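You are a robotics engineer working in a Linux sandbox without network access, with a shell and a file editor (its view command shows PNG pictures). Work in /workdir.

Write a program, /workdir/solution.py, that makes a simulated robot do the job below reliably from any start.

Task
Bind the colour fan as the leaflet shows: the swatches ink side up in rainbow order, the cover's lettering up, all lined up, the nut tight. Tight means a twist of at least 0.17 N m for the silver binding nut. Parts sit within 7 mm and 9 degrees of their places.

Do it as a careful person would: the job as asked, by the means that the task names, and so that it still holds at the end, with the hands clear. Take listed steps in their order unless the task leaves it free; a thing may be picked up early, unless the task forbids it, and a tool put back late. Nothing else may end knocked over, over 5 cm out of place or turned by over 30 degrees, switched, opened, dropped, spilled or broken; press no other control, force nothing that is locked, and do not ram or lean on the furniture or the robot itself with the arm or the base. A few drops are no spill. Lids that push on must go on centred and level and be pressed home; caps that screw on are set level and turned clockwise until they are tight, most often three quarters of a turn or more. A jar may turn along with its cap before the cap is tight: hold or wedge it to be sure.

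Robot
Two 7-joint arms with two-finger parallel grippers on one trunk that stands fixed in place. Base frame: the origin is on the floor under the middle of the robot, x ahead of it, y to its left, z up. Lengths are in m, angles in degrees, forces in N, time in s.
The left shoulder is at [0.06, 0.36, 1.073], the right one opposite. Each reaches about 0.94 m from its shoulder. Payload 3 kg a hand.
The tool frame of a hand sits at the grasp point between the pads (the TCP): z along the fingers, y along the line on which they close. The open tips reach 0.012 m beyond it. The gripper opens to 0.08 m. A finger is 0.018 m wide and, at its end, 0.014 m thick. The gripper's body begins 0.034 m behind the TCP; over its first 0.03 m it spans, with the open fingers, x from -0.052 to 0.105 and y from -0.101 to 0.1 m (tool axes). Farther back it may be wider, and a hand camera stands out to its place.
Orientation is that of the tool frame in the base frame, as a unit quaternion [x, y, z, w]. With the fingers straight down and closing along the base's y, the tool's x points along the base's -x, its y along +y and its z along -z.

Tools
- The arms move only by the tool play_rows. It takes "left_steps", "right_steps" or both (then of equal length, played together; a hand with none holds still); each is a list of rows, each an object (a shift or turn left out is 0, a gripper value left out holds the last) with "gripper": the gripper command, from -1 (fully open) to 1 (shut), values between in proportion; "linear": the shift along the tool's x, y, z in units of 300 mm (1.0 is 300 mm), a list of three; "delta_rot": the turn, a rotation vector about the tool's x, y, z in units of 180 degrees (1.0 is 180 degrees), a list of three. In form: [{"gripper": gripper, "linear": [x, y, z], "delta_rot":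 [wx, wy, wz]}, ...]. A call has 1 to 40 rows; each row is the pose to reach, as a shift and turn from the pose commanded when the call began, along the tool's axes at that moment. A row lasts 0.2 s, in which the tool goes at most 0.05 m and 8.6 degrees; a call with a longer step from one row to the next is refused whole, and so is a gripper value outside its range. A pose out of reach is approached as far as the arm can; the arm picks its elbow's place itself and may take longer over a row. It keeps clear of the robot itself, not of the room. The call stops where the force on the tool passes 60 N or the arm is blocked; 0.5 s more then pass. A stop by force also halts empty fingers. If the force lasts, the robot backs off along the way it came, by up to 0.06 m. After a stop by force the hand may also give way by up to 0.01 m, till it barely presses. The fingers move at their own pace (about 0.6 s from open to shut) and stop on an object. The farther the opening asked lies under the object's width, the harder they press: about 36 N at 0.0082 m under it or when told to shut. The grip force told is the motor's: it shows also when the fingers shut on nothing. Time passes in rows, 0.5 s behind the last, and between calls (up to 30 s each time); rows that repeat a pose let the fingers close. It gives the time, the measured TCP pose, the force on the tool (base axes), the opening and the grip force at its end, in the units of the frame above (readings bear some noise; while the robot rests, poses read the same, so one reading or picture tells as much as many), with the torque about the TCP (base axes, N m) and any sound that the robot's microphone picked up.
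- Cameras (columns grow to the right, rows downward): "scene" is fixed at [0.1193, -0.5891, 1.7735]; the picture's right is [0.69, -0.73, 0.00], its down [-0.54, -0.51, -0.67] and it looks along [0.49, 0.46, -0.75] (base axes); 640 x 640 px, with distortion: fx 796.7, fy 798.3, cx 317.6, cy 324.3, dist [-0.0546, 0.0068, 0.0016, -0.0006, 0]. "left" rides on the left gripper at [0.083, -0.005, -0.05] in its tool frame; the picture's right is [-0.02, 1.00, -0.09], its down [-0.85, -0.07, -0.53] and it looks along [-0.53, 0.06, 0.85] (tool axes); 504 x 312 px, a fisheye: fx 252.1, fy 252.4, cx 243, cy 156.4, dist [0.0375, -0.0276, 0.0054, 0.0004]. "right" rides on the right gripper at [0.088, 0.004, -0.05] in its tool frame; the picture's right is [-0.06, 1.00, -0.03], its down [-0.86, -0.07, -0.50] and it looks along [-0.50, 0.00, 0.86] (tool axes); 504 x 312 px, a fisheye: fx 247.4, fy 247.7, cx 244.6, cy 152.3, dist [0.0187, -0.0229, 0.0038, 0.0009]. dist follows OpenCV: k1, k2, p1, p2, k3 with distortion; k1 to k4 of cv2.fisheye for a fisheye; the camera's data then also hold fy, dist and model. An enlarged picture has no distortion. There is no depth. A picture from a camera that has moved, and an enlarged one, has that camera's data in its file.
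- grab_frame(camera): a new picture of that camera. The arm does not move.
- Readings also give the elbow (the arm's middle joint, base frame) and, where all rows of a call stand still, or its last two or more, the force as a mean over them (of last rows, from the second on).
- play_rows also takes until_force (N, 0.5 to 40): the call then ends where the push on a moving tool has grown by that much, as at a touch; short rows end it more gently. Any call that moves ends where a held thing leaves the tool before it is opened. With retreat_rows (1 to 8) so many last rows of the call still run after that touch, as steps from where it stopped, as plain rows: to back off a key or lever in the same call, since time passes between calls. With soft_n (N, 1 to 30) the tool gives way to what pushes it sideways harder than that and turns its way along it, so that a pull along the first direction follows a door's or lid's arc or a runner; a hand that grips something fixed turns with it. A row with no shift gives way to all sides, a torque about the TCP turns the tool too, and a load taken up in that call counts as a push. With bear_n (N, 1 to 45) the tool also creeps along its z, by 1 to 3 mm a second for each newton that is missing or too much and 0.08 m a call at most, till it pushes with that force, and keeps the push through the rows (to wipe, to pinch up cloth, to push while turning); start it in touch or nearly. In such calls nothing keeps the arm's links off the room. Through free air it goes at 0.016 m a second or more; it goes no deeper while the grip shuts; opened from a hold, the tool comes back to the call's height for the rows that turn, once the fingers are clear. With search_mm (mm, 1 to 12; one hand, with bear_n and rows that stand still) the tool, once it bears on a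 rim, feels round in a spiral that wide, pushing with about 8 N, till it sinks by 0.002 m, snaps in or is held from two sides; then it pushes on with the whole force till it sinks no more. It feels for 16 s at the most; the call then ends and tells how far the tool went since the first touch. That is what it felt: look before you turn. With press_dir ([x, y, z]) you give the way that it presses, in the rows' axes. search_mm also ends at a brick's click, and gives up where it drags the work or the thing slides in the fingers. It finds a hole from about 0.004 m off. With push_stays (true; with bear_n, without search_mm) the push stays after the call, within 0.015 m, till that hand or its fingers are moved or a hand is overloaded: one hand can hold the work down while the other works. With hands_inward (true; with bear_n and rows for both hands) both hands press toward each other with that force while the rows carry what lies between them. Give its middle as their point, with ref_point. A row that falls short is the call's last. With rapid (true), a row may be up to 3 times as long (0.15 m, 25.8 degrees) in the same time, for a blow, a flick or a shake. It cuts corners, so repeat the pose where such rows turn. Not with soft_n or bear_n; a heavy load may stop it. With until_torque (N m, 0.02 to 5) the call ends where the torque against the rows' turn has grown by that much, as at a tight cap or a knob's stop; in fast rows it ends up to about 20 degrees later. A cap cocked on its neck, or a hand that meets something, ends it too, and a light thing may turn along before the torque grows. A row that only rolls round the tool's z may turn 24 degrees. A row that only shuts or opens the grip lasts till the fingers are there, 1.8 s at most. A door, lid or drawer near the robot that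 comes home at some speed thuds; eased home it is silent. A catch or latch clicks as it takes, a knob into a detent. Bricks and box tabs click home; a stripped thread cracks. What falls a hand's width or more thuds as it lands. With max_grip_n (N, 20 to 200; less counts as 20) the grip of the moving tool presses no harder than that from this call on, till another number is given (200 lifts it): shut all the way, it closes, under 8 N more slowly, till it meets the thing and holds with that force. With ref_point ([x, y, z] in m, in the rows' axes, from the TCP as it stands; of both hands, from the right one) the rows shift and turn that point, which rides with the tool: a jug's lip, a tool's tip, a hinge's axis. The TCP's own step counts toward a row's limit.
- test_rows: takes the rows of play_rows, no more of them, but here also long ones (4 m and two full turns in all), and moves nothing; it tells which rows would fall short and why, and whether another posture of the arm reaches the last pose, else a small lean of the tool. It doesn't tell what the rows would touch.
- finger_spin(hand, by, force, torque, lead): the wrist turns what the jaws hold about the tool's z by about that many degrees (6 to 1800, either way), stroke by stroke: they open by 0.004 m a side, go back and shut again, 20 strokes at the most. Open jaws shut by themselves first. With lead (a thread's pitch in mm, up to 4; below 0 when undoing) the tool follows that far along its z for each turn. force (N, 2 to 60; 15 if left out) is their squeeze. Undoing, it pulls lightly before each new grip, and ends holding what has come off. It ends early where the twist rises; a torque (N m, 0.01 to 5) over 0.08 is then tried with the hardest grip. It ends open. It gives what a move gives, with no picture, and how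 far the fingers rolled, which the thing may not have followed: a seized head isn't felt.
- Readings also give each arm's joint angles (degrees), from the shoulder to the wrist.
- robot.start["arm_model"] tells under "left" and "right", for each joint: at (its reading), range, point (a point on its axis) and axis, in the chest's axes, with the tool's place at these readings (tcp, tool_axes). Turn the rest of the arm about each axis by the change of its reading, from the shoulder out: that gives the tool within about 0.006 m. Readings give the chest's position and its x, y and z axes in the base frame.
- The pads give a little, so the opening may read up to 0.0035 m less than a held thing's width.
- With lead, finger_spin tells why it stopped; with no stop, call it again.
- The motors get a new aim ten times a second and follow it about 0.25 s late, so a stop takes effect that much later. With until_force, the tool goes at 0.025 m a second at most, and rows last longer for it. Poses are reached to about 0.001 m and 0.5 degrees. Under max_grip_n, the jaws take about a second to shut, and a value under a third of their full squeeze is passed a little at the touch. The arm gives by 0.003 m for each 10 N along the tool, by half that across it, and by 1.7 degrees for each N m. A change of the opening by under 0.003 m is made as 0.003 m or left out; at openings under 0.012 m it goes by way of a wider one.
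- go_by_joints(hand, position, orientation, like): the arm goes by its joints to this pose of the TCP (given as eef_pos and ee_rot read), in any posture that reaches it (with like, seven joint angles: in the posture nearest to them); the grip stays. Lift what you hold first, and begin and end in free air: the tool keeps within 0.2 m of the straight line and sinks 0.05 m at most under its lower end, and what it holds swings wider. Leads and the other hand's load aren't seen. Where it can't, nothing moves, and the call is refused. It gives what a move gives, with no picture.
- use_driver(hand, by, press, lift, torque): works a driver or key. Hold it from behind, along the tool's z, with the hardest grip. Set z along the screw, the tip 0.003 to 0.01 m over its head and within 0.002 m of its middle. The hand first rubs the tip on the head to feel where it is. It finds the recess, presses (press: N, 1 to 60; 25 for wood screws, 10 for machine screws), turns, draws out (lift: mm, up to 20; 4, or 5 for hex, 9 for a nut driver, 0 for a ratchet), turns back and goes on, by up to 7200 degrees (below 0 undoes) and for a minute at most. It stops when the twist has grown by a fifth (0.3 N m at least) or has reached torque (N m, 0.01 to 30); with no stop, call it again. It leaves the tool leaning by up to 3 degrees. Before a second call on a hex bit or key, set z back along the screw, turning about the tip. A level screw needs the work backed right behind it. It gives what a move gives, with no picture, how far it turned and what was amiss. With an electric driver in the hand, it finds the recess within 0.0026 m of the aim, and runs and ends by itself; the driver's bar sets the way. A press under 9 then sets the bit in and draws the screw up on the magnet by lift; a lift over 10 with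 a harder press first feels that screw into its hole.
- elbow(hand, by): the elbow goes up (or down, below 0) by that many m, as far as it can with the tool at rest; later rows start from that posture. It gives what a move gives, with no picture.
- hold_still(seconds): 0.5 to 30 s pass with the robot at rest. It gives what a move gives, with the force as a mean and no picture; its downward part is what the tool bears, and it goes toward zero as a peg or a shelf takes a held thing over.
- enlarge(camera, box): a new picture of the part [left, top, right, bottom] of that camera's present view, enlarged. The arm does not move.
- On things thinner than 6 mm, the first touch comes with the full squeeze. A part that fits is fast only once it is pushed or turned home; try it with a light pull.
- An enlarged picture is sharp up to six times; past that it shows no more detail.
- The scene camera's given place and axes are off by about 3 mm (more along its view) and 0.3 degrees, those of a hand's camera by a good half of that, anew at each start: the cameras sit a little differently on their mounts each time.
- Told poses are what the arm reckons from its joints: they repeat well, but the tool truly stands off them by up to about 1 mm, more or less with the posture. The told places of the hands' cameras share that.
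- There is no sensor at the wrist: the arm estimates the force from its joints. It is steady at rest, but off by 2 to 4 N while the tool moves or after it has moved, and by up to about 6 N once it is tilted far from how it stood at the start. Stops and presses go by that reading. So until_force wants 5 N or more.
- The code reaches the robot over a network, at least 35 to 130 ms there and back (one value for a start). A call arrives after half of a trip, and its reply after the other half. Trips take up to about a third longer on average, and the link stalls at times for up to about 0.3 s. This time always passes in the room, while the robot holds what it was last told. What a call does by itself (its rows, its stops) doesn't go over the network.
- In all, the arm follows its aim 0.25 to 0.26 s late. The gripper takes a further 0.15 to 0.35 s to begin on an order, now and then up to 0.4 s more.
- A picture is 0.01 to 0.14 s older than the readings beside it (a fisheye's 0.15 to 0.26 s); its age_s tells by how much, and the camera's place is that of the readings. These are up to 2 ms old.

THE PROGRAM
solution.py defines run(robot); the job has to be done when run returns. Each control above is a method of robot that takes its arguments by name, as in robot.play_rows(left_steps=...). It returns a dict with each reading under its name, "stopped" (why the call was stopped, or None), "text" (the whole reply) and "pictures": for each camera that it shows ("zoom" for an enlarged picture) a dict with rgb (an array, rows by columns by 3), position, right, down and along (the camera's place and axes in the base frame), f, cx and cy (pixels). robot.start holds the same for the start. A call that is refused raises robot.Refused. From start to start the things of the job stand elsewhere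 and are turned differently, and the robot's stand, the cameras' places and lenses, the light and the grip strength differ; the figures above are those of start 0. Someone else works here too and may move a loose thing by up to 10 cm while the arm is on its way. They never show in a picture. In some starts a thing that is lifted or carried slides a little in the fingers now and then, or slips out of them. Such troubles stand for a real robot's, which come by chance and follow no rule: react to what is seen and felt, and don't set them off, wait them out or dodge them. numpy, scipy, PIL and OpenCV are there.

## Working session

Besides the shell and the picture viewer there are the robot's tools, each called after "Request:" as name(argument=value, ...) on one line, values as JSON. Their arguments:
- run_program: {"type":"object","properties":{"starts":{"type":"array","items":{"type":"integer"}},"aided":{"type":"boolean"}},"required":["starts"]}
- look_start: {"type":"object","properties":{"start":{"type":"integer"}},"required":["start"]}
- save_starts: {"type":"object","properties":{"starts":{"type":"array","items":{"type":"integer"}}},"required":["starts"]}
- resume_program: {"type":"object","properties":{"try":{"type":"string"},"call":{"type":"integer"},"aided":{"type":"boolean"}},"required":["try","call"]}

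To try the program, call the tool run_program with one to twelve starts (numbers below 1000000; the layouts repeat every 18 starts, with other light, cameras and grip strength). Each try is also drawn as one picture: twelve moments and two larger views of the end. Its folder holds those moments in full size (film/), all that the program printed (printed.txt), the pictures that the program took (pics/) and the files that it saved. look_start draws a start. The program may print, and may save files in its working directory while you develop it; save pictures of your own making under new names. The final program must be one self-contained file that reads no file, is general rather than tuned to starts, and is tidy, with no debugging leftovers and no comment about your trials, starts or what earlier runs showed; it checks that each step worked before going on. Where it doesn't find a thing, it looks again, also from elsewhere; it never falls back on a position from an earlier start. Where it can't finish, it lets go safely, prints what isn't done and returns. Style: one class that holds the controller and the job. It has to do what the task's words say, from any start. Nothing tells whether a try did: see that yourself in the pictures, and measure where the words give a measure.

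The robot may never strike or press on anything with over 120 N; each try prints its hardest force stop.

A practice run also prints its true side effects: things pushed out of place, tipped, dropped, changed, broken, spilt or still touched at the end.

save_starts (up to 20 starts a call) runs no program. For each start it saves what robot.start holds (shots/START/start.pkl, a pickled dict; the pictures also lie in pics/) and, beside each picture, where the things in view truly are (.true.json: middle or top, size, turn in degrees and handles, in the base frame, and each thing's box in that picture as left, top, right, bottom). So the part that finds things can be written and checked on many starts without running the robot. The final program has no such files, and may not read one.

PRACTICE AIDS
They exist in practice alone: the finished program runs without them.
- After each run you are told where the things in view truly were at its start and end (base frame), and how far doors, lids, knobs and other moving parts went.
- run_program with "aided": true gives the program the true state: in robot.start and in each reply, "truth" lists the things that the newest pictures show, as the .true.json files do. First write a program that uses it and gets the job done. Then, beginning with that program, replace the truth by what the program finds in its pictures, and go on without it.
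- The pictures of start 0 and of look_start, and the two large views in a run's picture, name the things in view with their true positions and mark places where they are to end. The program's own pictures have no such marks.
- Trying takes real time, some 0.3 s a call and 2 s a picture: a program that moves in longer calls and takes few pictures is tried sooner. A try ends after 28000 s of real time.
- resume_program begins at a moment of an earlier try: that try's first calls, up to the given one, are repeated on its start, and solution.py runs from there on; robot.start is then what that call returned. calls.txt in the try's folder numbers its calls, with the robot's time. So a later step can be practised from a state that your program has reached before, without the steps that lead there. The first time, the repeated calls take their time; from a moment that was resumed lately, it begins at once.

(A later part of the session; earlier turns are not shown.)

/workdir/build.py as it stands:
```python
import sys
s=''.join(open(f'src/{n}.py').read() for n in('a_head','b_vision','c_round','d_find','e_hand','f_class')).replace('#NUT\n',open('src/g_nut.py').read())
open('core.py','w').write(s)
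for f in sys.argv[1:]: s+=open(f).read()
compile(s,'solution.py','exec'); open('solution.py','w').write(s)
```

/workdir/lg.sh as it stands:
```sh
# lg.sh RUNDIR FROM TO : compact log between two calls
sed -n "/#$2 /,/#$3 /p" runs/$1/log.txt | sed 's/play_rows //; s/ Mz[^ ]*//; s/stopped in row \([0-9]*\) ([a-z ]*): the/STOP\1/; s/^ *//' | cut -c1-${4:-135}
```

Request:
resume_program(try="068_start195", call=554)

```text
start 195: the program ran to its end; ended at 1067 s after 162 calls; force stops 0; side effects: none; picture: runs/069_start195/film.png
truly, at the start (base frame, m): fan back cover middle [0.682, 0.282, 0.765], turned -84.0 degrees; purple swatch middle [0.791, -0.034, 0.756], turned -3.0 degrees; blue swatch middle [0.82, 0.395, 0.756], turned 7.0 degrees; teal swatch middle [0.84, 0.197, 0.75], turned 17.0 degrees; green swatch middle [0.788, -0.104, 0.756], turned -3.0 degrees; yellow swatch middle [0.824, 0.314, 0.756], turned 6.0 degrees; orange swatch middle [0.784, -0.173, 0.756], turned -3.0 degrees; red swatch middle [0.837, 0.257, 0.753], turned 6.0 degrees; fan front cover middle [0.795, 0.035, 0.756], turned -3.0 degrees; silver binding nut middle [0.874, 0.102, 0.751], turned -68.0 degrees; drying rack middle [0.769, -0.076, 0.748], turned -84.0 degrees; drying rack middle [0.845, 0.336, 0.748], turned -55.0 degrees
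truly, at the end (base frame, m): fan back cover middle [0.684, 0.162, 0.765], turned -84.0 degrees; purple swatch middle [0.684, 0.162, 0.752], turned -84.0 degrees; blue swatch middle [0.684, 0.162, 0.755], turned -84.0 degrees; teal swatch middle [0.684, 0.162, 0.759], turned -84.0 degrees; green swatch middle [0.684, 0.162, 0.762], turned -84.0 degrees; yellow swatch middle [0.684, 0.162, 0.765], turned -84.0 degrees; orange swatch middle [0.684, 0.162, 0.768], turned -83.0 degrees; red swatch middle [0.684, 0.162, 0.771], turned -83.0 degrees; fan front cover middle [0.685, 0.162, 0.775], turned -82.0 degrees; silver binding nut middle [0.678, 0.208, 0.787], turned -55.0 degrees; drying rack middle [0.771, -0.075, 0.748], turned -85.0 degrees; drying rack middle [0.847, 0.336, 0.748], turned -55.0 degrees; colour fan leaflet middle [1.095, 0.188, 0.866], turned -80.0 degrees
```

```bash
cd /workdir; bash lg.sh 068_start197 33 38 200; python3 build.py && awk 'length>120' solution.py; cp -r src src_v9; python3 build.py dev.py
```

```text
#33 right [737.9 -26.6 786.5] y-68.1 t0.1 F[-0.8, -0.3, 1.3] w0.0059 g40.5 J4 @58.5 
#34 right [737.6 -27.2 798.4] y-68.2 t0.1 F[1.1, -0.8, -0.8] w0.0059 g39.9 J4 @59.9 
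#35 right [738.0 -26.9 835.9] y-68.1 t0.1 F[0.1, -1.2, -1.2] w0.0 g12.6 J4 @60.9 
TROUBLE take the back cover slipped out of the fingers # 35 v 8
PLACE_STACK
#36 right [737.8 -27.5 836.2] y-67.7 t0.1 F[-0.1, -0.5, -0.3] w0.0 g30.2 J4 @61.4 STOP1 held thing left the tool; the commanded pose is now the measured one
TROUBLE find the right arm was held up # 36 v 8
PLACE_STACK
#37 right [732.1 -66.5 851.6] y23.4 t0.3 F[1.0, -1.3, -0.8] w0.0 g30.8 J19 @64.8 
find -> <back cover[738.5 -66.6 753.4] h76.0 t0.0 sup=0.955 mis=0.0141> v9 
choose_spot -> <back cover[694.0 0.0 753.4] h103.0 t0.0> v9 
choose_grip -> <[40.1 0.0 33.1] h30.0 t0.0 cos=1.05 ope=0.0233 right> v9 
TAKE <back cover[738.5 -66.6 753.4] h76.0 t0.0 sup=0.955 mis=0.0141> <[40.1 0.0 33.1] h30.0 t0.0 cos=1.05 ope=0.0233 right>
#39 right [732.1 -66.5 851.5] y23.4 t0.3 F[1.0, -1.3, -0.8] w0.023 g0.0 J19 @67.9 
#40 right [747.9 -27.7 835.5] y-74.5 t0.2 F[-0.2, -0.9, -1.2] w0.023 g0.0 J3 @71.1 
#41 right [748.3 -27.9 821.2] y-74.2 t0.1 F[0.2, 0.9, 0.4] w0.023 g0.2 J3 @72.3 
#43 right [748.9 -26.2 807.2] y-74.2 t0.1 F[1.5, -1.0, -0.4] w0.023 g0.0 J3 @73.5 
#44 right [748.7 -26.3 786.3] y-73.7 t0.1 F[0.2, -1.4, -0.3] w0.023 g0.1 J3 @76.3 
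#45 right [748.7 -26.3 786.4] y-73.7 t0.1 F[-0.1, -1.3, 0.1] w0.0059 g40.2 J3 @77.5 
#46 right [748.6 -26.2 798.3] y-73.7 t0.0 F[1.2, -1.3, -1.9] w0.0059 g39.9 J3 @78.9 
#47 right [748.6 -26.4 835.8] y-73.7 t0.2 F[0.2, -0.4, -2.1] w0.0059 g39.5 J3 @79.9 
take -> right v10 
PUT_DOWN right <back cover[694.0 0.0 753.4] h103.0 t0.0>
#48 right [685.5 38.1 835.9] y-47.1 t0.2 F[0.0, -0.2, 0.0] w0.0059 g40.0 J8 @81.3 
#49 right [684.6 39.2 831.5] y-46.7 t0.3 F[0.2, -0.2, -0.2] w0.0059 g39.6 J8 @82.5 
#50 right [685.2 39.6 786.5] y-46.7 t0.3 F[1.6, 0.4, 0.1] w0.0059 g39.9 J7 @86.7 STOP17 force on the tool changed by as much as was asked; the commanded pose now lies on the row's line, as far along a
#51 right [685.3 39.6 786.4] y-46.6 t0.1 F[1.2, -0.3, 0.0] w0.0059 g39.9 J7 @87.9 STOP2 force on the tool changed by as much as was asked; the commanded pose now lies on the row's line, as far along a
#52 right [685.3 39.7 786.4] y-46.5 t0.1 F[1.8, 0.1, -0.1] w0.0159 g0.0 J7 @89.1 
#53 right [684.9 39.5 801.1] y-46.5 t0.1 F[0.6, 0.3, -0.5] w0.0159 g0.1 J7 @90.5 
#54 right [684.8 39.2 836.2] y-46.5 t0.1 F[1.7, -0.5, -0.5] w0.0159 g0.1 J7 @91.5 
#55 right [420.7 -548.6 968.4] y0.0 t0.3 F[0.7, 0.4, 0.2] w0.0159 g0.0 J-14 @96.2 
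#56 left [693.7 0.7 850.9] y-29.4 t0.2 F[-0.1, 0.2, -0.6] w0.0601 g0.0 J10 @100.5 
find -> <back cover[695.8 -0.3 753.4] h102.9 t0.0 sup=0.953 mis=0.0119> v11 
choose_spot -> <back cover[694.0 0.0 753.4] h103.0 t0.0> v11 
SAVED 57 back cover 0.912
ADD_PLATE purple
FETCH purple
#58 left [419.8 550.6 966.1] y-0.2 t0.3 F[-0.8, 0.3, -0.6] w0.0601 g0.1 J-14 @106.0 
#59 right [834.9 -272.2 849.9] y6.5 t9.9 F[0.5, 0.8, 0.5] w0.0159 g0.0 J-1 @110.4 
find -> <purple[835.3 -269.3 763.1] h-170.0 t0.0 sup=0.985 mis=0.00228> v12 
choose_grip -> <[2.7 0.0 4.0] h0.0 t0.0 cos=1.86 ope=0.0445 right> v12 
TAKE <purple[835.3 -269.3 763.1] h-170.0 t0.0 sup=0.985 mis=0.00228> <[2.7 0.0 4.0] h0.0 t0.0 cos=1.86 ope=0.0445 right>
#61 right [835.0 -272.1 850.0] y6.6 t9.9 F[0.6, 0.9, 0.5] w0.0449 g0.1 J-1 @112.2 
#62 right [832.1 -270.5 836.7] y10.1 t0.3 F[1.0, -0.9, -2.3] w0.0449 g0.1 J-0 @113.3 
#63 right [831.9 -270.1 802.6] y10.0 t0.3 F[0.7, 0.1, -0.4] w0.0449 g0.0 J0 @114.9 
#65 right [832.9 -270.1 788.0] y10.0 t0.2 F[0.3, -0.9, -1.6] w0.0449 g0.1 J0 @116.1 
#66 right [832.9 -270.3 767.0] y10.0 t0.3 F[1.4, -0.7, -0.9] w0.0449 g0.0 J0 @118.9 
#67 right [833.0 -270.3 767.2] y10.0 t0.3 F[1.5, -0.8, -0.6] w0.0357 g39.5 J0 @120.1 
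#68 right [833.1 -270.2 779.9] y10.0 t0.3 F[-0.7, -0.7, -1.9] w0.0357 g40.1 J0 @121.7 
#69 right [832.9 -270.3 836.3] y10.1 t0.3 F[1.4, -0.7, -1.4] w0.0357 g39.3 J0 @122.9 
take -> right v13 
check_load -> v14 v14 <purple[-1.2 -0.1 3.2] h0.0 t0.2 sup=0.905 mis=0.00136>
fetch -> right v14 
THREAD right
#71 right [736.5 10.6 837.0] y-76.9 t0.2 F[0.4, -0.2, -0.6] w0.0357 g40.1 J-12 @125.9 
#72 right [736.7 11.0 805.7] y-77.3 t0.2 F[0.3, 0.2, -0.5] w0.0357 g40.2 J-12 @127.5 
check_load -> v15 v15 <purple[-1.2 -0.2 3.1] h-0.0 t0.5 sup=0.986 mis=0.00136>
#74 right [703.9 -33.7 805.3] y-77.3 t0.2 F[0.8, -0.8, -1.4] w0.0357 g39.8 J-12 @129.2 
check_load -> v16 v16 <purple[-1.2 -0.1 3.2] h0.0 t0.3 sup=0.97 mis=0.00136>
sight_post -> [685.8 39.3 786.1] v16 <back cover[695.2 -0.3 753.0] h103.3 t0.0 sup=0.869 mis=0.0119>[685.8 39.4 753.0]
#76 right [694.7 1.0 803.9] y-77.2 t0.4 F[-1.4, -1.2, -1.3] w0.0357 g40.4 J-12 @131.1 
#77 right [694.8 1.3 798.8] y-77.2 t0.4 F[0.5, -0.9, -0.2] w0.0357 g39.8 J-12 @132.7 
#78 right [694.5 1.6 793.6] y-77.2 t0.4 F[0.7, -1.4, -1.4] w0.0357 g39.8 J-12 @134.1 
check_load -> v17 v17 <purple[-1.2 -0.1 3.2] h-0.0 t0.3 sup=0.98 mis=0.00136>
#80 right [694.4 1.6 799.2] y-77.2 t0.4 F[1.0, -2.0, -1.7] w0.0357 g40.1 J-12 @135.1 
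#81 right [694.3 1.4 793.9] y-77.2 t0.4 F[1.6, -1.5, -1.0] w0.0357 g40.0 J-12 @136.5 
check_load -> v18 v18 <purple[-1.2 -0.1 3.2] h-0.0 t0.3 sup=0.979 mis=0.00136>
#83 right [693.8 1.6 784.9] y-77.2 t0.4 F[0.6, -0.5, -0.6] w0.0357 g39.4 J-12 @139.2 
check_load -> v19 v19 <purple[-1.3 -0.1 3.3] h-0.0 t0.3 sup=0.898 mis=0.00136>
#85 right [694.5 1.5 766.1] y-77.2 t0.4 F[0.9, -0.5, -0.2] w0.0357 g39.7 J-11 @142.4 STOP12 force on the tool changed by as much as was asked; the commanded pose now lies on the row's line, as far alo
#86 right [694.5 1.4 766.1] y-77.2 t0.4 F[1.1, -0.1, 0.3] w0.0357 g39.6 J-11 @143.8 STOP4 force on the tool changed by as much as was asked; the commanded pose now lies on the row's line, as far along
#87 right [694.4 1.4 766.0] y-77.2 t0.4 F[0.8, -0.2, 0.1] w0.0458 g0.1 J-11 @144.8 
clings -> False v20 
#89 right [694.1 1.2 780.5] y-77.2 t0.3 F[0.1, -0.9, -0.4] w0.0458 g0.0 J-11 @146.4 
#90 right [694.2 0.9 835.7] y-77.2 t0.4 F[0.8, 0.2, -0.1] w0.0458 g0.0 J-12 @147.6 
#91 right [693.7 0.8 855.7] y-77.2 t0.4 F[0.5, -1.5, -1.2] w0.0458 g0.3 J-13 @148.6 
look_at_laid -> <purple[694.5 -1.1 756.3] h102.8 t0.0 sup=1 mis=0.00808> v21 
on_post -> True v21 
SAVED 92 purple 0.926
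ADD_PLATE blue
FETCH blue
#93 right [828.2 -409.7 859.0] y-3.7 t0.4 F[0.4, -0.1, 0.0] w0.0458 g0.0 J-3 @152.0 
find -> <blue[828.4 -409.9 763.2] h9.1 t0.0 sup=1 mis=0.00642> v22 
choose_grip -> <[0.0 0.0 4.0] h0.0 t0.0 cos=1.58 ope=0.045 right> v22 
TAKE <blue[828.4 -409.9 763.2] h9.1 t0.0 sup=1 mis=0.00642> <[0.0 0.0 4.0] h0.0 t0.0 cos=1.58 ope=0.045 right>
#95 right [828.3 -409.4 859.1] y-3.8 t0.4 F[0.3, -0.1, 0.0] w0.0458 g0.0 J-3 @153.3 
#96 right [827.9 -410.2 836.7] y-170.8 t0.2 F[0.4, -1.0, 0.1] w0.0458 g0.0 J28 @158.7 
#97 right [828.6 -409.5 802.7] y-170.9 t0.3 F[1.6, -0.9, -0.5] w0.0458 g0.0 J26 @160.3 
#99 right [829.9 -410.4 787.7] y-170.9 t0.2 F[0.5, 0.1, -0.2] w0.0458 g0.0 J26 @161.5 
#100 right [829.8 -410.1 768.0] y-170.9 t0.3 F[-0.6, -0.9, -1.1] w0.0458 g0.0 J26 @164.3 
#101 right [829.8 -410.2 768.0] y-170.9 t0.3 F[-0.6, -1.0, -1.1] w0.036 g40.1 J26 @165.5 
#102 right [829.5 -409.4 780.3] y-170.9 t0.3 F[0.7, -0.4, -1.1] w0.036 g40.4 J26 @166.9 
#103 right [829.4 -409.5 835.8] y-170.9 t0.1 F[1.3, -0.8, -0.8] w0.036 g40.1 J27 @168.2 
take -> right v23 
check_load -> v24 v24 <blue[-0.6 -0.1 4.7] h-0.2 t0.4 sup=0.988 mis=0.0109>
fetch -> right v24 
THREAD right
#105 right [735.2 7.9 837.3] y-77.3 t0.6 F[1.0, -1.5, -0.5] w0.0357 g39.7 J-14 @175.5 
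#106 right [734.9 8.5 807.8] y-77.1 t0.8 F[0.2, -1.2, -0.1] w0.0357 g40.0 J-13 @176.9 
check_load -> v25 v25 <blue[-0.7 -0.1 9.0] h-0.1 t0.4 sup=1.01 mis=0.0109>
#108 right [701.6 -35.8 811.5] y-77.4 t0.5 F[0.0, -0.3, -0.3] w0.0357 g39.7 J-14 @178.5 
check_load -> v26 v26 <blue[-0.6 -0.1 8.9] h-0.2 t0.3 sup=0.986 mis=0.0109>
sight_post -> [685.8 39.4 785.9] v26 <purple[694.8 -1.8 755.8] h103.1 t0.0 sup=0.764 mis=0.00808>[685.6 38.1 755.8]
#110 right [694.7 -0.6 809.7] y-77.4 t0.4 F[0.7, 0.5, -0.7] w0.0357 g40.2 J-14 @179.6 
#111 right [694.8 0.8 805.5] y-77.4 t0.5 F[1.0, 1.4, -0.5] w0.0357 g40.0 J-14 @180.4 
#112 right [694.9 0.7 799.2] y-77.4 t0.5 F[0.5, 0.3, -0.6] w0.0357 g39.5 J-14 @181.8 
check_load -> v27 v27 <blue[-0.6 -0.1 8.9] h-0.2 t0.3 sup=0.977 mis=0.0109>
#114 right [694.4 0.1 804.2] y-77.4 t0.4 F[0.8, -0.3, -1.7] w0.0357 g40.3 J-14 @182.8 
#115 right [694.7 0.3 799.9] y-77.4 t0.5 F[1.2, -0.6, -1.3] w0.0357 g40.2 J-14 @184.2 
check_load -> v28 v28 <blue[-0.6 -0.1 8.9] h-0.2 t0.3 sup=0.968 mis=0.0109>
#117 right [694.5 0.2 790.6] y-77.4 t0.3 F[0.8, -0.5, 0.8] w0.0357 g39.9 J-13 @187.0 
check_load -> v29 v29 <blue[-0.6 -0.1 9.0] h-0.2 t0.3 sup=0.902 mis=0.0109>
#119 right [694.2 0.3 769.2] y-77.4 t0.3 F[0.3, -1.9, 1.6] w0.0357 g39.9 J-13 @190.2 
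#120 right [694.0 0.3 767.8] y-77.4 t0.3 F[0.8, -1.0, 0.3] w0.0458 g0.1 J-13 @191.4 
clings -> False v30 
#122 right [694.1 0.2 783.1] y-77.4 t0.3 F[1.2, -1.3, -1.7] w0.0458 g0.0 J-13 @192.9 
#123 right [694.4 -0.2 835.7] y-77.4 t0.3 F[1.1, -0.7, -1.0] w0.0458 g0.1 J-14 @194.1 
#124 right [694.4 -0.0 855.9] y-77.4 t0.3 F[0.6, -1.5, -2.9] w0.0458 g0.0 J-14 @195.1 
look_at_laid -> <blue[694.7 0.7 759.1] h102.4 t0.0 sup=1 mis=0.0217> v31 
on_post -> True v31 
SAVED 125 blue 0.93
ADD_PLATE teal
FETCH teal
#126 right [421.1 -550.3 965.5] y0.0 t0.1 F[0.5, -0.1, -0.7] w0.0458 g0.1 J-39 @199.8 
#127 go_by_joints right [420.1 -550.4 966.2] y0.0 t0.4 F[0.4, 0.2, -0.7] w0.0458 g0.0 J-0 @202.5  TEXT 
#128 left [815.0 146.1 856.4] y-15.9 t9.8 F[-0.2, 0.7, -1.3] w0.0601 g0.1 J2 @206.7 
find -> <teal[831.3 142.8 763.2] h14.2 t0.0 sup=1 mis=0.00513> v32 
choose_grip -> <[-27.3 0.0 4.0] h0.0 t0.0 cos=3.16 ope=0.0452 left> v32 
TAKE <teal[831.3 142.8 763.2] h14.2 t0.0 sup=1 mis=0.00513> <[-27.3 0.0 4.0] h0.0 t0.0 cos=3.16 ope=0.0452 left>
#130 left [814.9 146.3 856.5] y-15.9 t9.8 F[-0.2, 0.9, -1.2] w0.045 g0.0 J2 @208.4 
#131 left [803.6 134.9 836.3] y-166.0 t0.4 F[1.7, 1.0, -0.7] w0.045 g0.1 J27 @212.8 
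#132 left [804.2 135.5 802.5] y-165.8 t0.3 F[-0.1, 0.3, 0.3] w0.045 g0.1 J26 @214.4 
#134 left [803.0 135.6 786.8] y-165.6 t0.2 F[1.4, 0.2, -1.3] w0.045 g0.1 J25 @215.7 
#135 left [803.9 136.0 773.2] y-165.6 t0.2 F[0.3, 0.6, -1.2] w0.045 g0.0 J25 @218.3 STOP10 force on the tool changed by as much as was asked; the commanded pose now lies on the row's line, as far alon
#136 left [803.5 135.9 773.2] y-165.6 t0.2 F[-0.2, 2.1, 0.6] w0.045 g0.0 J25 @219.6 STOP4 force on the tool changed by as much as was asked; the commanded pose now lies on the row's line, as far along
#137 left [803.5 135.9 773.2] y-165.6 t0.2 F[-0.1, 1.7, -0.3] w0.0357 g40.5 J25 @220.8 
#138 left [802.6 135.8 785.2] y-165.6 t0.2 F[0.4, -0.7, -2.9] w0.0357 g39.7 J25 @222.2 
#139 left [803.0 136.6 836.6] y-165.6 t0.2 F[0.8, 1.0, -0.9] w0.0357 g39.8 J26 @223.4 
take -> left v33 
check_load -> v34 v34 <teal[26.9 -0.2 10.0] h-0.4 t0.5 sup=0.89 mis=0.00608>
fetch -> left v34 
THREAD left
#141 left [741.4 -16.0 836.4] y-78.4 t0.5 F[0.2, 2.8, -1.6] w0.0357 g40.0 J14 @226.4 
#142 left [741.2 -16.4 812.0] y-77.9 t0.4 F[1.0, 1.1, -1.9] w0.0357 g40.2 J13 @227.8 
check_load -> v35 v35 <teal[27.1 -0.0 10.1] h-0.5 t0.5 sup=0.995 mis=0.00608>
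#144 left [705.2 -48.0 812.2] y-77.9 t0.4 F[-0.6, 1.9, -1.4] w0.0357 g40.1 J14 @229.4 
check_load -> v36 v36 <teal[27.1 -0.1 10.1] h-0.5 t0.5 sup=0.943 mis=0.00608>
sight_post -> [686.9 39.2 786.5] v36 <blue[695.9 -0.1 759.4] h102.4 t0.0 sup=0.958 mis=0.0217>[687.2 39.7 759.4]
#146 left [700.9 -27.4 811.9] y-77.9 t0.5 F[-0.1, 0.0, -1.2] w0.0357 g39.8 J14 @230.4 
#147 left [701.2 -27.1 806.6] y-77.9 t0.4 F[-1.6, 0.3, -1.1] w0.0357 g40.4 J14 @231.2 
#148 left [701.2 -27.4 801.5] y-77.9 t0.4 F[0.6, -0.9, 0.0] w0.0357 g40.0 J14 @232.6 
check_load -> v37 v37 <teal[27.1 -0.1 10.0] h-0.5 t0.4 sup=0.928 mis=0.00608>
#150 left [701.6 -27.5 806.2] y-77.9 t0.4 F[-0.7, 0.6, -3.4] w0.0357 g39.9 J14 @233.6 
#151 left [701.7 -27.2 801.6] y-77.9 t0.4 F[1.1, 1.2, -2.1] w0.0357 g39.9 J14 @235.0 
check_load -> v38 v38 <teal[27.1 -0.1 10.0] h-0.5 t0.5 sup=0.928 mis=0.00608>
#153 left [702.3 -27.4 792.6] y-77.9 t0.4 F[0.4, 0.7, -1.3] w0.0357 g40.3 J14 @237.8 
check_load -> v39 v39 <teal[27.0 -0.1 10.1] h-0.4 t0.5 sup=0.885 mis=0.00608>
#155 left [702.1 -27.5 772.0] y-77.9 t0.3 F[0.5, 1.5, 0.6] w0.0357 g40.3 J13 @240.8 
#156 left [701.6 -27.3 771.2] y-77.9 t0.4 F[-0.8, 0.5, -1.4] w0.0458 g0.1 J13 @241.8 
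clings -> False v40 
#158 left [702.0 -27.1 786.5] y-77.8 t0.3 F[0.5, 0.8, -3.5] w0.0458 g0.1 J13 @243.3 
#159 left [701.3 -27.1 835.6] y-77.8 t0.4 F[0.2, 1.8, -2.1] w0.0458 g0.1 J14 @244.7 
#160 left [702.0 -27.4 856.4] y-77.8 t0.3 F[-0.5, 0.7, -2.4] w0.0458 g0.0 J14 @245.7 
look_at_laid -> <teal[696.3 -0.4 761.8] h102.4 t0.0 sup=1 mis=0.00402> v41 
on_post -> True v41 
SAVED 161 teal 0.926
ADD_PLATE green
FETCH green
#162 left [823.9 218.4 859.4] y-10.7 t0.3 F[-1.4, 0.6, -3.6] w0.0458 g0.0 J1 @248.7 
find -> <green[822.2 217.8 763.2] h1.6 t0.0 sup=0.992 mis=0.00162> v42 
choose_grip -> <[-2.7 0.0 4.0] h0.0 t0.0 cos=1.62 ope=0.045 left> v42 
TAKE <green[822.2 217.8 763.2] h1.6 t0.0 sup=0.992 mis=0.00162> <[-2.7 0.0 4.0] h0.0 t0.0 cos=1.62 ope=0.045 left>
#164 left [823.9 218.2 859.3] y-10.8 t0.3 F[-1.2, 0.6, -3.8] w0.0458 g0.0 J1 @250.0 
#165 left [820.0 216.9 836.5] y-178.7 t0.1 F[-0.6, 1.0, -2.1] w0.0458 g0.0 J26 @254.8 
#166 left [819.7 217.8 802.9] y-178.4 t0.1 F[-1.0, -0.3, -1.5] w0.0458 g0.1 J26 @256.4 
#168 left [818.8 218.1 787.7] y-178.4 t0.1 F[0.2, -0.4, -2.7] w0.0458 g0.2 J25 @257.5 
#169 left [818.6 217.9 767.5] y-178.4 t0.1 F[-0.5, -0.2, -0.6] w0.0458 g0.1 J25 @260.3 
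#170 left [818.7 218.0 767.5] y-178.4 t0.1 F[-0.5, 0.0, -0.7] w0.0357 g40.3 J25 @261.5 
#171 left [819.4 218.0 779.5] y-178.4 t0.1 F[-0.2, 0.2, -2.5] w0.0357 g39.8 J25 @263.0 
#172 left [818.9 217.8 836.6] y-178.4 t0.1 F[0.4, 1.5, -3.3] w0.0357 g39.6 J26 @264.3 
take -> left v43 
check_load -> v44 v44 <green[3.0 -0.1 2.7] h0.4 t1.3 sup=0.902 mis=0.0125>
fetch -> left v44 
THREAD left
#174 left [738.6 5.5 836.5] y-77.4 t1.2 F[0.6, 0.8, -2.3] w0.0357 g40.2 J11 @267.9 
#175 left [738.3 6.0 804.8] y-76.9 t1.2 F[0.0, 0.6, -1.8] w0.0357 g40.0 J11 @269.4 
check_load -> v45 v45 <green[2.9 0.0 2.7] h0.1 t1.5 sup=0.986 mis=0.0125>
#177 left [705.3 -38.7 805.0] y-76.9 t1.2 F[1.6, 1.3, -1.4] w0.0357 g39.8 J11 @271.0 
check_load -> v46 v46 <green[2.9 0.1 2.9] h0.0 t1.2 sup=0.986 mis=0.0125>
sight_post -> [686.6 39.3 787.0] v46 <teal[696.4 -1.1 762.5] h102.6 t0.0 sup=0.869 mis=0.00402>[687.5 38.6 762.5]
#179 left [696.0 -3.6 804.3] y-77.1 t1.4 F[-0.1, 0.4, -1.3] w0.0357 g39.8 J11 @272.1 
#180 left [696.3 -3.8 799.8] y-77.1 t1.4 F[1.8, 1.0, -2.0] w0.0357 g40.1 J11 @272.9 
#181 left [696.1 -3.7 794.1] y-77.1 t1.4 F[0.0, 1.0, -2.0] w0.0357 g40.6 J11 @274.3 
check_load -> v47 v47 <green[2.9 -0.0 2.6] h0.2 t1.6 sup=0.947 mis=0.0125>
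#183 left [696.4 -2.4 798.8] y-76.9 t1.4 F[-0.4, 0.6, -2.4] w0.0357 g39.6 J11 @275.3 
< truncated lines 197-492 >
....3 F[0.0, -0.2, -1.4] w0.0458 g0.1 J-0 @607.9  TEXT 
#421 left [696.1 1.1 872.3] y-29.5 t0.1 F[-0.1, 0.0, -2.6] w0.0461 g0.0 J19 @612.2 
find -> <front cover[696.6 -0.1 776.7] h103.1 t0.0 sup=0.969 mis=0.000785> v108 
nut_is_on -> False v108 
FETCH_NUT
#423 left [419.6 550.7 966.4] y-0.0 t0.5 F[1.2, -0.9, -3.5] w0.0461 g0.0 J-1 @616.3 
#424 right [671.2 -290.2 849.3] y6.7 t0.4 F[0.5, -1.5, -0.1] w0.0458 g0.1 J12 @619.3 
find -> <nut[672.4 -292.0 746.1] h0.0 t0.0 sup=0.457> v109 
choose_grip -> <[0.0 0.0 14.5] h0.0 t0.0 cos=0.741 ope=0.0392 right> v109 
TAKE <nut[672.4 -292.0 746.1] h0.0 t0.0 sup=0.457> <[0.0 0.0 14.5] h0.0 t0.0 cos=0.741 ope=0.0392 right>
#426 right [671.1 -290.5 849.5] y6.7 t0.4 F[0.3, -1.6, -0.2] w0.0387 g0.1 J12 @620.7 
#427 right [671.7 -291.6 835.1] y-179.8 t0.1 F[1.0, -1.1, -1.2] w0.0387 g0.0 J42 @625.7 
#428 right [671.9 -292.1 794.6] y179.9 t0.1 F[1.3, -0.5, -0.8] w0.0387 g0.0 J39 @627.3 
#430 right [673.7 -291.6 780.4] y180.0 t0.1 F[-0.9, -0.2, -1.2] w0.0387 g0.0 J37 @628.5 
#431 right [673.8 -291.8 760.0] y180.0 t0.1 F[0.2, -0.6, -0.9] w0.0387 g0.1 J36 @631.1 
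#432 right [673.8 -291.8 760.0] y180.0 t0.1 F[0.3, -0.6, -0.8] w0.022 g39.9 J36 @632.1 
#433 right [673.8 -291.5 771.6] y180.0 t0.1 F[1.1, -0.6, -1.7] w0.022 g40.1 J36 @633.5 
#434 right [673.9 -291.4 836.1] y179.9 t0.1 F[-0.1, -1.3, -1.7] w0.022 g39.9 J42 @634.9 
take -> right v110 
check_load -> v111 v111 <nut[0.0 0.0 13.9] h0.0 t0.1 sup=0.556>
fetch_nut -> right v111 
SEAT right
#436 right [739.0 0.5 835.1] y-76.4 t0.2 F[0.2, -0.5, -1.8] w0.022 g39.9 J-4 @642.2 
#437 right [739.1 0.5 813.0] y-76.9 t0.1 F[-0.7, -0.4, -1.3] w0.022 g39.1 J-4 @643.6 
check_load -> v112 v112 <nut[0.2 0.2 13.9] h-0.0 t0.1 sup=0.428>
#439 right [698.1 -9.4 812.9] y-76.9 t0.1 F[0.1, 0.1, -1.5] w0.022 g40.3 J-4 @645.2 
check_load -> v113 v113 <nut[0.1 -0.2 13.9] h0.0 t0.1 sup=0.403>
sight_post -> [686.3 39.9 786.8] v113 <front cover[695.9 -0.1 775.9] h103.2 t0.0 sup=0.948 mis=0.000785>[686.6 39.6 775.9]
#441 right [699.2 -8.9 790.3] y-76.9 t0.1 F[1.4, -1.0, -1.3] w0.022 g40.3 J-4 @649.2 STOP15 force on the tool changed by as much as was asked; the commanded pose now lies on the row's line, as far alo
#442 right [698.7 -9.0 790.3] y-76.9 t0.1 F[1.4, -0.9, -1.7] w0.022 g40.2 J-4 @650.4 STOP3 force on the tool changed by as much as was asked; the commanded pose now lies on the row's line, as far alon
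check_load -> v114 v114 <nut[-0.0 0.2 13.9] h0.0 t0.1 sup=0.395>
#444 right [698.5 -9.5 812.4] y-76.8 t0.2 F[2.4, -0.1, -1.8] w0.022 g39.6 J-4 @651.8 
TOUCHED <nut[-0.5 0.2 14.3] h0.0 t0.1 sup=0.395>
#445 right [685.7 39.2 812.3] y-76.9 t0.5 F[0.5, -0.3, -1.2] w0.022 g39.5 J-4 @652.8 
#446 right [685.8 40.7 807.7] y-76.9 t0.3 F[0.9, -0.3, -2.4] w0.022 g40.3 J-4 @653.6 
#447 right [685.8 40.6 802.4] y-76.9 t0.3 F[0.3, -0.1, -1.4] w0.022 g40.0 J-4 @655.0 
check_load -> v115 v115 <nut[-0.4 0.0 14.3] h0.0 t0.1 sup=0.379>
#449 right [686.1 40.3 800.5] y-76.9 t0.4 F[0.7, 0.0, -0.8] w0.022 g40.1 J-4 @657.2 STOP7 force on the tool changed by as much as was asked; the commanded pose now lies on the row's line, as far along
#450 right [686.1 40.3 800.4] y-76.9 t0.4 F[0.6, 0.0, -0.6] w0.022 g39.8 J-4 @658.6 STOP5 force on the tool changed by as much as was asked; the commanded pose now lies on the row's line, as far along
#451 right [686.5 40.3 799.9] y-76.9 t0.5 F[0.5, -0.5, 6.5] w0.022 g39.9 J-4 @660.0 
#452 right [685.4 40.0 808.1] y-76.9 t0.3 F[0.1, 0.1, -2.8] w0.022 g39.8 J-4 @661.5 
check_load -> v116 v116 <nut[-0.5 0.1 14.3] h-0.0 t0.1 sup=0.426>
fan_comes_along -> True v116 
#454 right [686.2 40.5 796.7] y-76.9 t0.2 F[0.4, -0.9, -1.5] w0.022 g39.7 J-4 @664.0 STOP8 force on the tool changed by as much as was asked; the commanded pose now lies on the row's line, as far alon
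#455 right [686.2 40.5 796.7] y-76.9 t0.2 F[0.6, -1.1, -0.5] w0.022 g40.0 J-4 @665.3 STOP4 force on the tool changed by as much as was asked; the commanded pose now lies on the row's line, as far alon
SUNK [3.9]
#457 right [686.1 40.5 796.6] y-76.9 t0.2 F[0.2, -0.9, -1.2] w0.032 g0.0 J-4 @666.6 
#458 right [685.6 40.0 811.2] y-76.9 t0.2 F[0.6, -1.8, -0.7] w0.032 g0.1 J-4 @668.0 
#459 right [686.0 40.3 836.3] y-76.9 t0.2 F[1.0, -0.4, -1.1] w0.032 g0.0 J-4 @669.0 
#460 right [695.5 -0.2 871.1] y29.5 t0.1 F[0.2, 1.2, -1.2] w0.032 g0.0 J14 @672.8 
find -> <front cover[695.0 1.2 776.7] h104.4 t0.0 sup=0.864 mis=0.00512> v117 
nut_is_on -> True v117 
PLACE_STACK
#462 right [420.2 -550.5 966.9] y0.1 t0.3 F[-0.4, -1.1, -1.3] w0.032 g0.1 J-9 @677.0 
#463 left [694.2 0.4 872.0] y-29.3 t0.2 F[-1.0, 2.1, -2.1] w0.0461 g0.1 J19 @681.2 
find -> <front cover[696.0 1.9 776.7] h104.2 t0.0 sup=0.924 mis=0.00499> v118 
choose_spot -> <front cover[712.0 0.0 776.7] h110.0 t0.0> v118 
TIGHTEN
choose_grip -> <[11.4 -45.1 16.5] h-75.8 t20.0 cos=3.2 ope=0.076 right> v118 
#465 right [420.3 -550.1 967.1] y0.1 t0.1 F[0.5, -0.7, -1.4] w0.0764 g0.0 J-9 @683.1 
#466 left [421.6 549.9 965.6] y0.1 t0.0 F[-0.3, 0.9, -2.8] w0.0461 g0.0 J-2 @687.7 
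#467 right [707.6 -43.4 872.0] y104.1 t20.1 F[-0.7, -3.0, -1.3] w0.0764 g0.1 J18 @691.7 
#468 go_by_joints right [707.5 -42.8 873.0] y104.3 t20.1 F[0.5, -3.3, -0.5] w0.0764 g0.0 J39 @693.2  TEXT 
#469 right [706.8 -43.9 835.5] y104.3 t20.1 F[0.2, -2.0, -0.3] w0.0764 g0.1 J37 @694.2 
#470 right [708.2 -43.6 797.5] y104.3 t20.1 F[-0.3, -2.6, -1.2] w0.0764 g0.0 J36 @695.8 
#471 right [707.2 -43.5 762.9] y104.3 t20.1 F[0.0, -1.2, -1.0] w0.0764 g0.1 J34 @698.2 
#472 right [707.0 -43.6 763.1] y103.8 t20.1 F[0.0, -1.1, -0.1] w0.0369 g39.7 J34 @699.6 
#473 right [707.0 -43.8 761.9] y103.8 t20.1 F[0.3, -1.7, -1.3] w0.0759 g0.1 J34 @700.8 
#474 right [707.3 -43.8 774.0] y103.8 t20.1 F[-1.0, -1.1, -2.2] w0.0759 g0.2 J34 @702.0 
#475 right [707.2 -43.9 773.9] y103.9 t20.1 F[-1.3, -1.3, -2.0] w0.0367 g40.2 J34 @703.2 
#476 right [707.2 -43.9 773.9] y103.9 t20.1 F[-1.2, -1.2, -2.2] w0.0757 g0.0 J34 @704.4 
#477 right [707.0 -43.8 762.4] y103.9 t20.1 F[0.3, -1.8, -0.7] w0.0757 g0.0 J34 @705.6 
#478 right [707.7 -43.0 762.9] y103.7 t19.8 F[-1.1, -0.9, 1.5] w0.0369 g39.9 J34 @707.3 
#479 left [420.5 550.2 965.7] y0.1 t0.0 F[1.5, -0.2, -1.3] w0.0411 g0.0 J-2 @709.0 
#480 left [685.4 40.8 837.7] y-75.9 t0.2 F[-0.1, -0.7, -0.9] w0.0411 g0.0 J21 @713.0 
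sight_cover -> <front cover[698.3 1.0 776.7] h103.7 t0.0 sup=1 mis=6.08e-05> v119 
#482 left [688.1 40.3 823.2] y-75.9 t0.0 F[-0.3, 0.1, -1.2] w0.0411 g0.1 J20 @714.2 
#483 left [687.5 39.8 792.7] y-75.9 t0.1 F[-0.9, 0.5, -1.0] w0.0411 g0.1 J19 @716.4 
SCREW left <[688.6 40.6 792.7] h104.2 t0.0>
#484 left [687.9 40.6 793.1] y-40.3 t0.2 F[-0.7, 0.8, -0.5] w0.0411 g0.1 J13 @717.4 
STROKE 0
#485 left [687.6 40.0 793.5] y-46.8 t0.1 F[-0.7, 0.1, -2.3] w0.0411 g0.0 J14 @718.4 
#486 left [687.8 40.5 793.2] y-52.3 t0.1 F[-0.5, 0.1, -1.9] w0.0411 g0.0 J15 @719.4 
#487 left [687.7 40.4 793.1] y-58.2 t0.2 F[-0.4, 0.8, -4.0] w0.0411 g0.1 J16 @720.6 
#488 left [687.7 40.6 792.7] y-64.1 t0.1 F[1.7, 0.1, -2.6] w0.0411 g0.1 J17 @721.6 
#489 left [687.6 40.5 792.8] y-69.9 t0.1 F[0.3, 0.0, -2.9] w0.0411 g0.0 J18 @722.6 
#490 left [687.3 40.4 792.8] y-75.7 t0.1 F[-0.5, 0.7, -3.0] w0.0411 g0.0 J19 @723.6 
#491 left [687.5 40.5 792.9] y-81.7 t0.2 F[-0.2, -0.4, -1.9] w0.0411 g0.1 J20 @724.6 
#492 left [687.6 40.2 793.3] y-87.2 t0.2 F[0.0, 0.9, -0.9] w0.0411 g0.0 J21 @725.8 
#493 left [687.7 40.2 793.2] y-93.3 t0.2 F[-0.8, 0.2, -1.5] w0.0411 g0.1 J22 @726.8 
#494 left [687.9 40.0 792.8] y-99.2 t0.1 F[0.0, 2.3, -2.5] w0.0411 g0.0 J23 @727.8 
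#495 left [687.6 40.0 792.8] y-105.1 t0.2 F[-0.3, 1.4, -2.5] w0.0411 g0.1 J24 @728.8 
#496 left [687.8 40.3 792.7] y-110.7 t0.3 F[-0.4, 0.4, -2.3] w0.0411 g0.0 J25 @729.8 
#497 left [688.3 40.0 793.1] y-41.0 t0.4 F[0.4, 0.2, -2.6] w0.0218 g39.6 J12 @732.8 
#498 left [687.7 40.0 792.9] y-110.9 t0.4 F[-1.9, -0.5, -2.4] w0.0218 g38.3 J25 @734.2 
#499 left [688.0 40.5 793.4] y-40.9 t0.3 F[0.0, 1.7, -2.1] w0.0218 g40.0 J13 @736.9 
#500 left [687.8 40.3 793.2] y-111.1 t0.3 F[-1.3, 2.0, -1.1] w0.0218 g40.7 J26 @738.4 
#501 left [688.1 40.4 793.1] y-40.3 t0.3 F[0.4, 1.3, -1.9] w0.0224 g39.8 J13 @741.4 
#502 left [687.4 40.1 792.9] y-110.5 t0.3 F[0.3, 1.9, -2.6] w0.0224 g40.0 J25 @742.8 
#503 left [688.0 40.4 793.0] y-40.7 t0.4 F[-0.1, 1.8, -3.8] w0.0218 g38.3 J12 @745.6 
#504 left [687.9 40.3 792.7] y-110.8 t0.4 F[-2.8, 2.2, -1.3] w0.0218 g38.6 J25 @747.1 
#505 left [688.1 40.4 793.4] y-40.9 t0.1 F[0.9, 2.0, -3.1] w0.0222 g40.2 J13 @750.3 
#506 left [687.7 40.2 793.1] y-110.9 t0.3 F[-1.5, 3.2, -1.6] w0.0222 g39.9 J25 @751.8 
#507 left [688.3 40.2 793.7] y-40.6 t0.2 F[0.2, 1.7, 1.2] w0.0222 g40.3 J13 @754.7 
#508 left [687.4 39.7 793.3] y-110.6 t0.1 F[-0.6, 1.6, -1.8] w0.0222 g39.9 J25 @756.1 
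#509 left [688.0 40.4 792.9] y-40.7 t0.1 F[-0.9, 1.8, -2.0] w0.0218 g38.9 J12 @758.9 
#510 left [687.5 40.2 792.7] y-111.0 t0.1 F[-0.9, 0.1, -1.8] w0.0218 g39.0 J26 @760.3 
#511 left [688.3 39.9 793.0] y-40.2 t0.3 F[-0.5, 2.0, -1.6] w0.0224 g40.0 J13 @763.1 
#512 left [687.4 39.8 792.8] y-110.6 t0.0 F[0.1, 0.7, -1.3] w0.0224 g40.0 J25 @764.5 
#513 left [688.0 40.4 793.6] y-40.9 t0.1 F[0.2, 0.8, 0.5] w0.0218 g38.4 J13 @767.4 
#514 left [687.6 40.3 793.3] y-110.7 t0.2 F[-0.6, 0.0, -2.9] w0.0218 g38.4 J25 @768.8 
#515 left [688.0 40.5 792.4] y-40.7 t0.5 F[-0.2, 1.9, -1.5] w0.0221 g40.2 J14 @771.7 
#516 left [688.0 40.0 792.5] y-110.8 t0.4 F[-1.6, 0.2, -2.2] w0.0221 g40.2 J26 @773.8 
#517 left [688.2 40.0 793.8] y-40.9 t0.2 F[1.7, 2.4, -0.5] w0.0221 g39.8 J13 @777.4 
#518 left [687.3 39.8 793.7] y-110.8 t0.1 F[-2.4, 3.9, 1.1] w0.0221 g40.1 J25 @778.9 
#519 left [688.3 40.0 793.5] y-40.8 t0.4 F[1.9, 2.1, -1.9] w0.0217 g38.4 J13 @782.3 
#520 left [687.1 39.5 793.5] y-110.9 t0.4 F[-2.1, 0.8, -1.0] w0.0217 g38.7 J25 @783.7 
#521 left [688.0 40.2 792.7] y-110.9 t0.3 F[-0.6, 0.4, -2.5] w0.0347 g0.1 J25 @784.9 
#522 left [689.0 41.0 792.0] y-75.4 t0.2 F[-0.4, 0.9, -3.3] w0.0347 g0.0 J18 @786.5 
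#523 left [689.1 39.9 792.5] y-41.2 t0.1 F[-2.4, 0.6, -2.6] w0.0222 g40.0 J12 @788.9 
#524 left [688.4 40.3 792.5] y-111.0 t0.2 F[-1.2, -2.4, -0.4] w0.0222 g40.0 J24 @790.3 
#525 left [689.1 40.7 792.3] y-40.9 t0.3 F[-0.7, -2.3, -1.3] w0.0222 g40.3 J12 @792.9 
#526 left [688.6 40.4 792.1] y-111.2 t0.4 F[-3.6, -1.6, -1.7] w0.0222 g39.0 J25 @794.4 
#527 left [689.0 40.8 791.8] y-40.3 t0.5 F[-0.1, -1.2, -1.8] w0.0218 g38.6 J12 @797.4 
#528 left [688.8 40.7 791.4] y-110.7 t0.2 F[-0.4, -1.6, -2.7] w0.0218 g38.4 J25 @798.9 
#529 left [689.4 40.4 792.5] y-40.6 t0.4 F[-0.3, -1.4, -2.3] w0.0221 g40.0 J12 @801.9 
#530 left [688.7 40.3 792.3] y-110.6 t0.1 F[-1.6, -2.6, -2.6] w0.0221 g40.0 J24 @803.2 
#531 left [688.7 40.5 792.3] y-40.8 t0.5 F[-0.5, 0.2, -1.8] w0.0221 g39.6 J13 @806.1 
#532 left [688.8 40.4 792.0] y-110.9 t0.1 F[-2.8, -0.9, -0.8] w0.0221 g40.2 J25 @807.5 
#533 left [689.1 40.3 791.8] y-40.5 t0.4 F[-1.7, -1.1, -2.7] w0.0218 g38.9 J13 @810.5 
#534 left [688.6 40.4 791.6] y-110.6 t0.3 F[-2.2, -2.1, -2.3] w0.0218 g38.9 J25 @812.3 
#535 left [689.3 40.8 792.3] y-40.9 t0.2 F[-1.3, -1.9, -1.9] w0.022 g39.7 J12 @815.3 
#536 left [688.5 40.5 791.8] y-111.1 t0.1 F[-2.5, -3.4, -0.5] w0.022 g40.2 J25 @816.7 
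#537 left [689.1 40.4 792.6] y-40.6 t0.6 F[-1.4, 0.1, -1.2] w0.022 g40.2 J12 @819.9 
#538 left [688.8 40.3 792.2] y-110.8 t0.1 F[-3.2, -2.7, -2.9] w0.022 g40.1 J24 @821.3 
#539 left [688.9 40.9 791.7] y-40.4 t0.4 F[-0.9, 0.3, -2.1] w0.0217 g39.0 J12 @824.3 
#540 left [688.7 40.6 791.4] y-110.5 t0.2 F[-2.3, -0.1, -1.6] w0.0217 g39.1 J24 @825.7 
#541 left [689.1 40.8 792.5] y-40.7 t0.5 F[-1.6, -1.2, -1.3] w0.0221 g40.2 J11 @828.8 
#542 left [688.7 40.7 792.3] y-110.9 t0.1 F[-1.3, 0.7, -0.2] w0.0221 g39.8 J24 @830.4 
#543 left [689.1 40.7 791.8] y-40.5 t0.4 F[-0.3, -1.1, -2.4] w0.022 g40.0 J12 @833.0 
#544 left [688.1 40.8 791.6] y-110.8 t0.1 F[-2.9, -3.9, -3.2] w0.022 g40.2 J24 @834.5 
#545 left [689.3 40.4 792.1] y-40.4 t0.3 F[-1.2, 0.9, -2.1] w0.0217 g39.2 J12 @837.5 
#546 left [688.6 40.3 792.1] y-111.1 t0.2 F[-3.5, 0.8, -3.1] w0.0217 g38.7 J24 @838.9 
#547 left [689.0 40.7 792.2] y-40.2 t0.2 F[-1.2, -1.7, -1.3] w0.0221 g40.1 J8 @842.5 
#548 left [689.1 41.0 792.0] y-103.2 t0.2 F[-2.7, 2.0, -0.8] w0.0218 g39.9 J20 @844.1 STOP4 torque grew by the amount asked; the commanded pose is now the measured one
#550 left [689.1 41.3 791.6] y-40.2 t0.5 F[-1.0, 1.9, -2.3] w0.0218 g39.9 J8 @847.0 
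STROKE 25
#552 left [689.5 41.2 791.6] y-46.0 t0.3 F[0.4, 3.6, -2.1] w0.0217 g40.2 J9 @848.1 
#554 left [689.6 41.3 791.4] y-51.6 t0.2 F[-0.1, 3.1, -2.4] w0.0217 g39.5 J10 @849.3 
#556 left [689.6 41.4 791.5] y-57.5 t0.2 F[-1.6, 2.6, -2.9] w0.0217 g39.5 J11 @850.4 
#558 left [689.3 41.2 791.5] y-63.0 t0.3 F[0.3, 3.7, -3.7] w0.0217 g39.6 J12 @851.6 
#560 left [689.4 41.6 791.5] y-68.6 t0.4 F[3.9, 2.6, -2.7] w0.0217 g39.5 J13 @852.7 
#562 left [689.3 41.5 791.6] y-74.5 t0.3 F[4.0, 3.8, -2.4] w0.0217 g40.0 J14 @853.8 
#564 left [689.5 41.4 791.6] y-80.3 t0.4 F[1.7, 2.1, -2.0] w0.0218 g39.7 J15 @855.0 
#566 left [689.2 41.3 791.4] y-86.4 t0.4 F[3.2, 1.1, -3.1] w0.0221 g40.3 J16 @856.0 
#568 left [688.9 41.0 791.5] y-92.4 t0.1 F[2.5, 0.0, -2.6] w0.0221 g39.8 J18 @857.1 
#570 left [689.3 40.8 791.4] y-98.6 t0.1 F[-0.5, -0.1, -2.6] w0.0218 g39.7 J19 @858.3 
#572 left [689.4 41.3 791.5] y-104.0 t0.1 F[2.2, 0.6, -3.0] w0.0217 g40.0 J20 @859.4 
#574 left [689.4 41.4 791.5] y-109.6 t0.3 F[1.1, 2.0, -2.7] w0.0218 g40.2 J21 @860.5 
#576 left [689.3 41.3 791.4] y-109.4 t0.2 F[-2.5, 0.0, -2.3] w0.0348 g0.1 J21 @862.2 
#577 left [687.9 40.4 793.1] y-76.6 t0.3 F[0.7, 1.1, -1.1] w0.0348 g0.0 J15 @863.8 
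#578 left [688.2 40.1 838.2] y-76.4 t0.2 F[0.0, 0.4, -1.8] w0.0348 g0.1 J16 @865.0 
sight_cover -> <front cover[697.9 0.3 776.7] h102.1 t0.0 sup=0.996 mis=5.4e-06> v120 
#580 left [688.2 39.9 838.2] y-76.4 t0.3 F[0.1, 0.5, -1.7] w0.0 g31.1 J16 @866.4 
#581 left [688.2 39.9 820.4] y-76.4 t0.4 F[-0.6, 0.0, -1.9] w0.0 g31.1 J16 @867.4 
#582 left [688.7 40.2 806.2] y-76.4 t0.3 F[-0.5, -0.8, 0.0] w0.0 g30.8 J15 @869.8 STOP9 force on the tool changed by as much as was asked; the commanded pose now lies on the row's line, as far along a
#583 left [688.6 39.9 806.2] y-76.0 t0.3 F[-1.1, 0.7, 0.3] w0.0 g31.0 J15 @871.0 STOP3 force on the tool changed by as much as was asked; the commanded pose now lies on the row's line, as far along as
nut_gap -> 0.0008613 v120 
#585 left [688.3 40.5 836.1] y-76.0 t0.3 F[-1.9, -0.3, -5.1] w0.0 g31.0 J16 @872.2 
#586 left [417.1 550.9 965.3] y0.2 t0.4 F[0.0, 0.0, -3.3] w0.0 g31.0 J-8 @875.8 
#587 right [707.9 -43.9 762.6] y103.2 t19.7 F[0.0, -1.9, -1.9] w0.0759 g0.0 J34 @877.0 
#588 right [708.1 -43.4 836.4] y103.2 t19.5 F[-0.1, -1.7, 0.1] w0.0759 g0.0 J36 @878.4 
SAVED 588 front cover 0.926
SAVED 588 front cover 0.926
SAVED 588 front cover 0.926
#589 right [413.6 -544.8 969.7] y-1.0 t0.2 F[0.2, -0.5, -1.0] w0.0759 g0.1 J19 @882.0 
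SAVED 589 front cover 0.926
END 882.0 1985 31 ['back cover', 'purple', 'blue', 'teal', 'green', 'yellow', 'orange', 'red', 'front cover']
```

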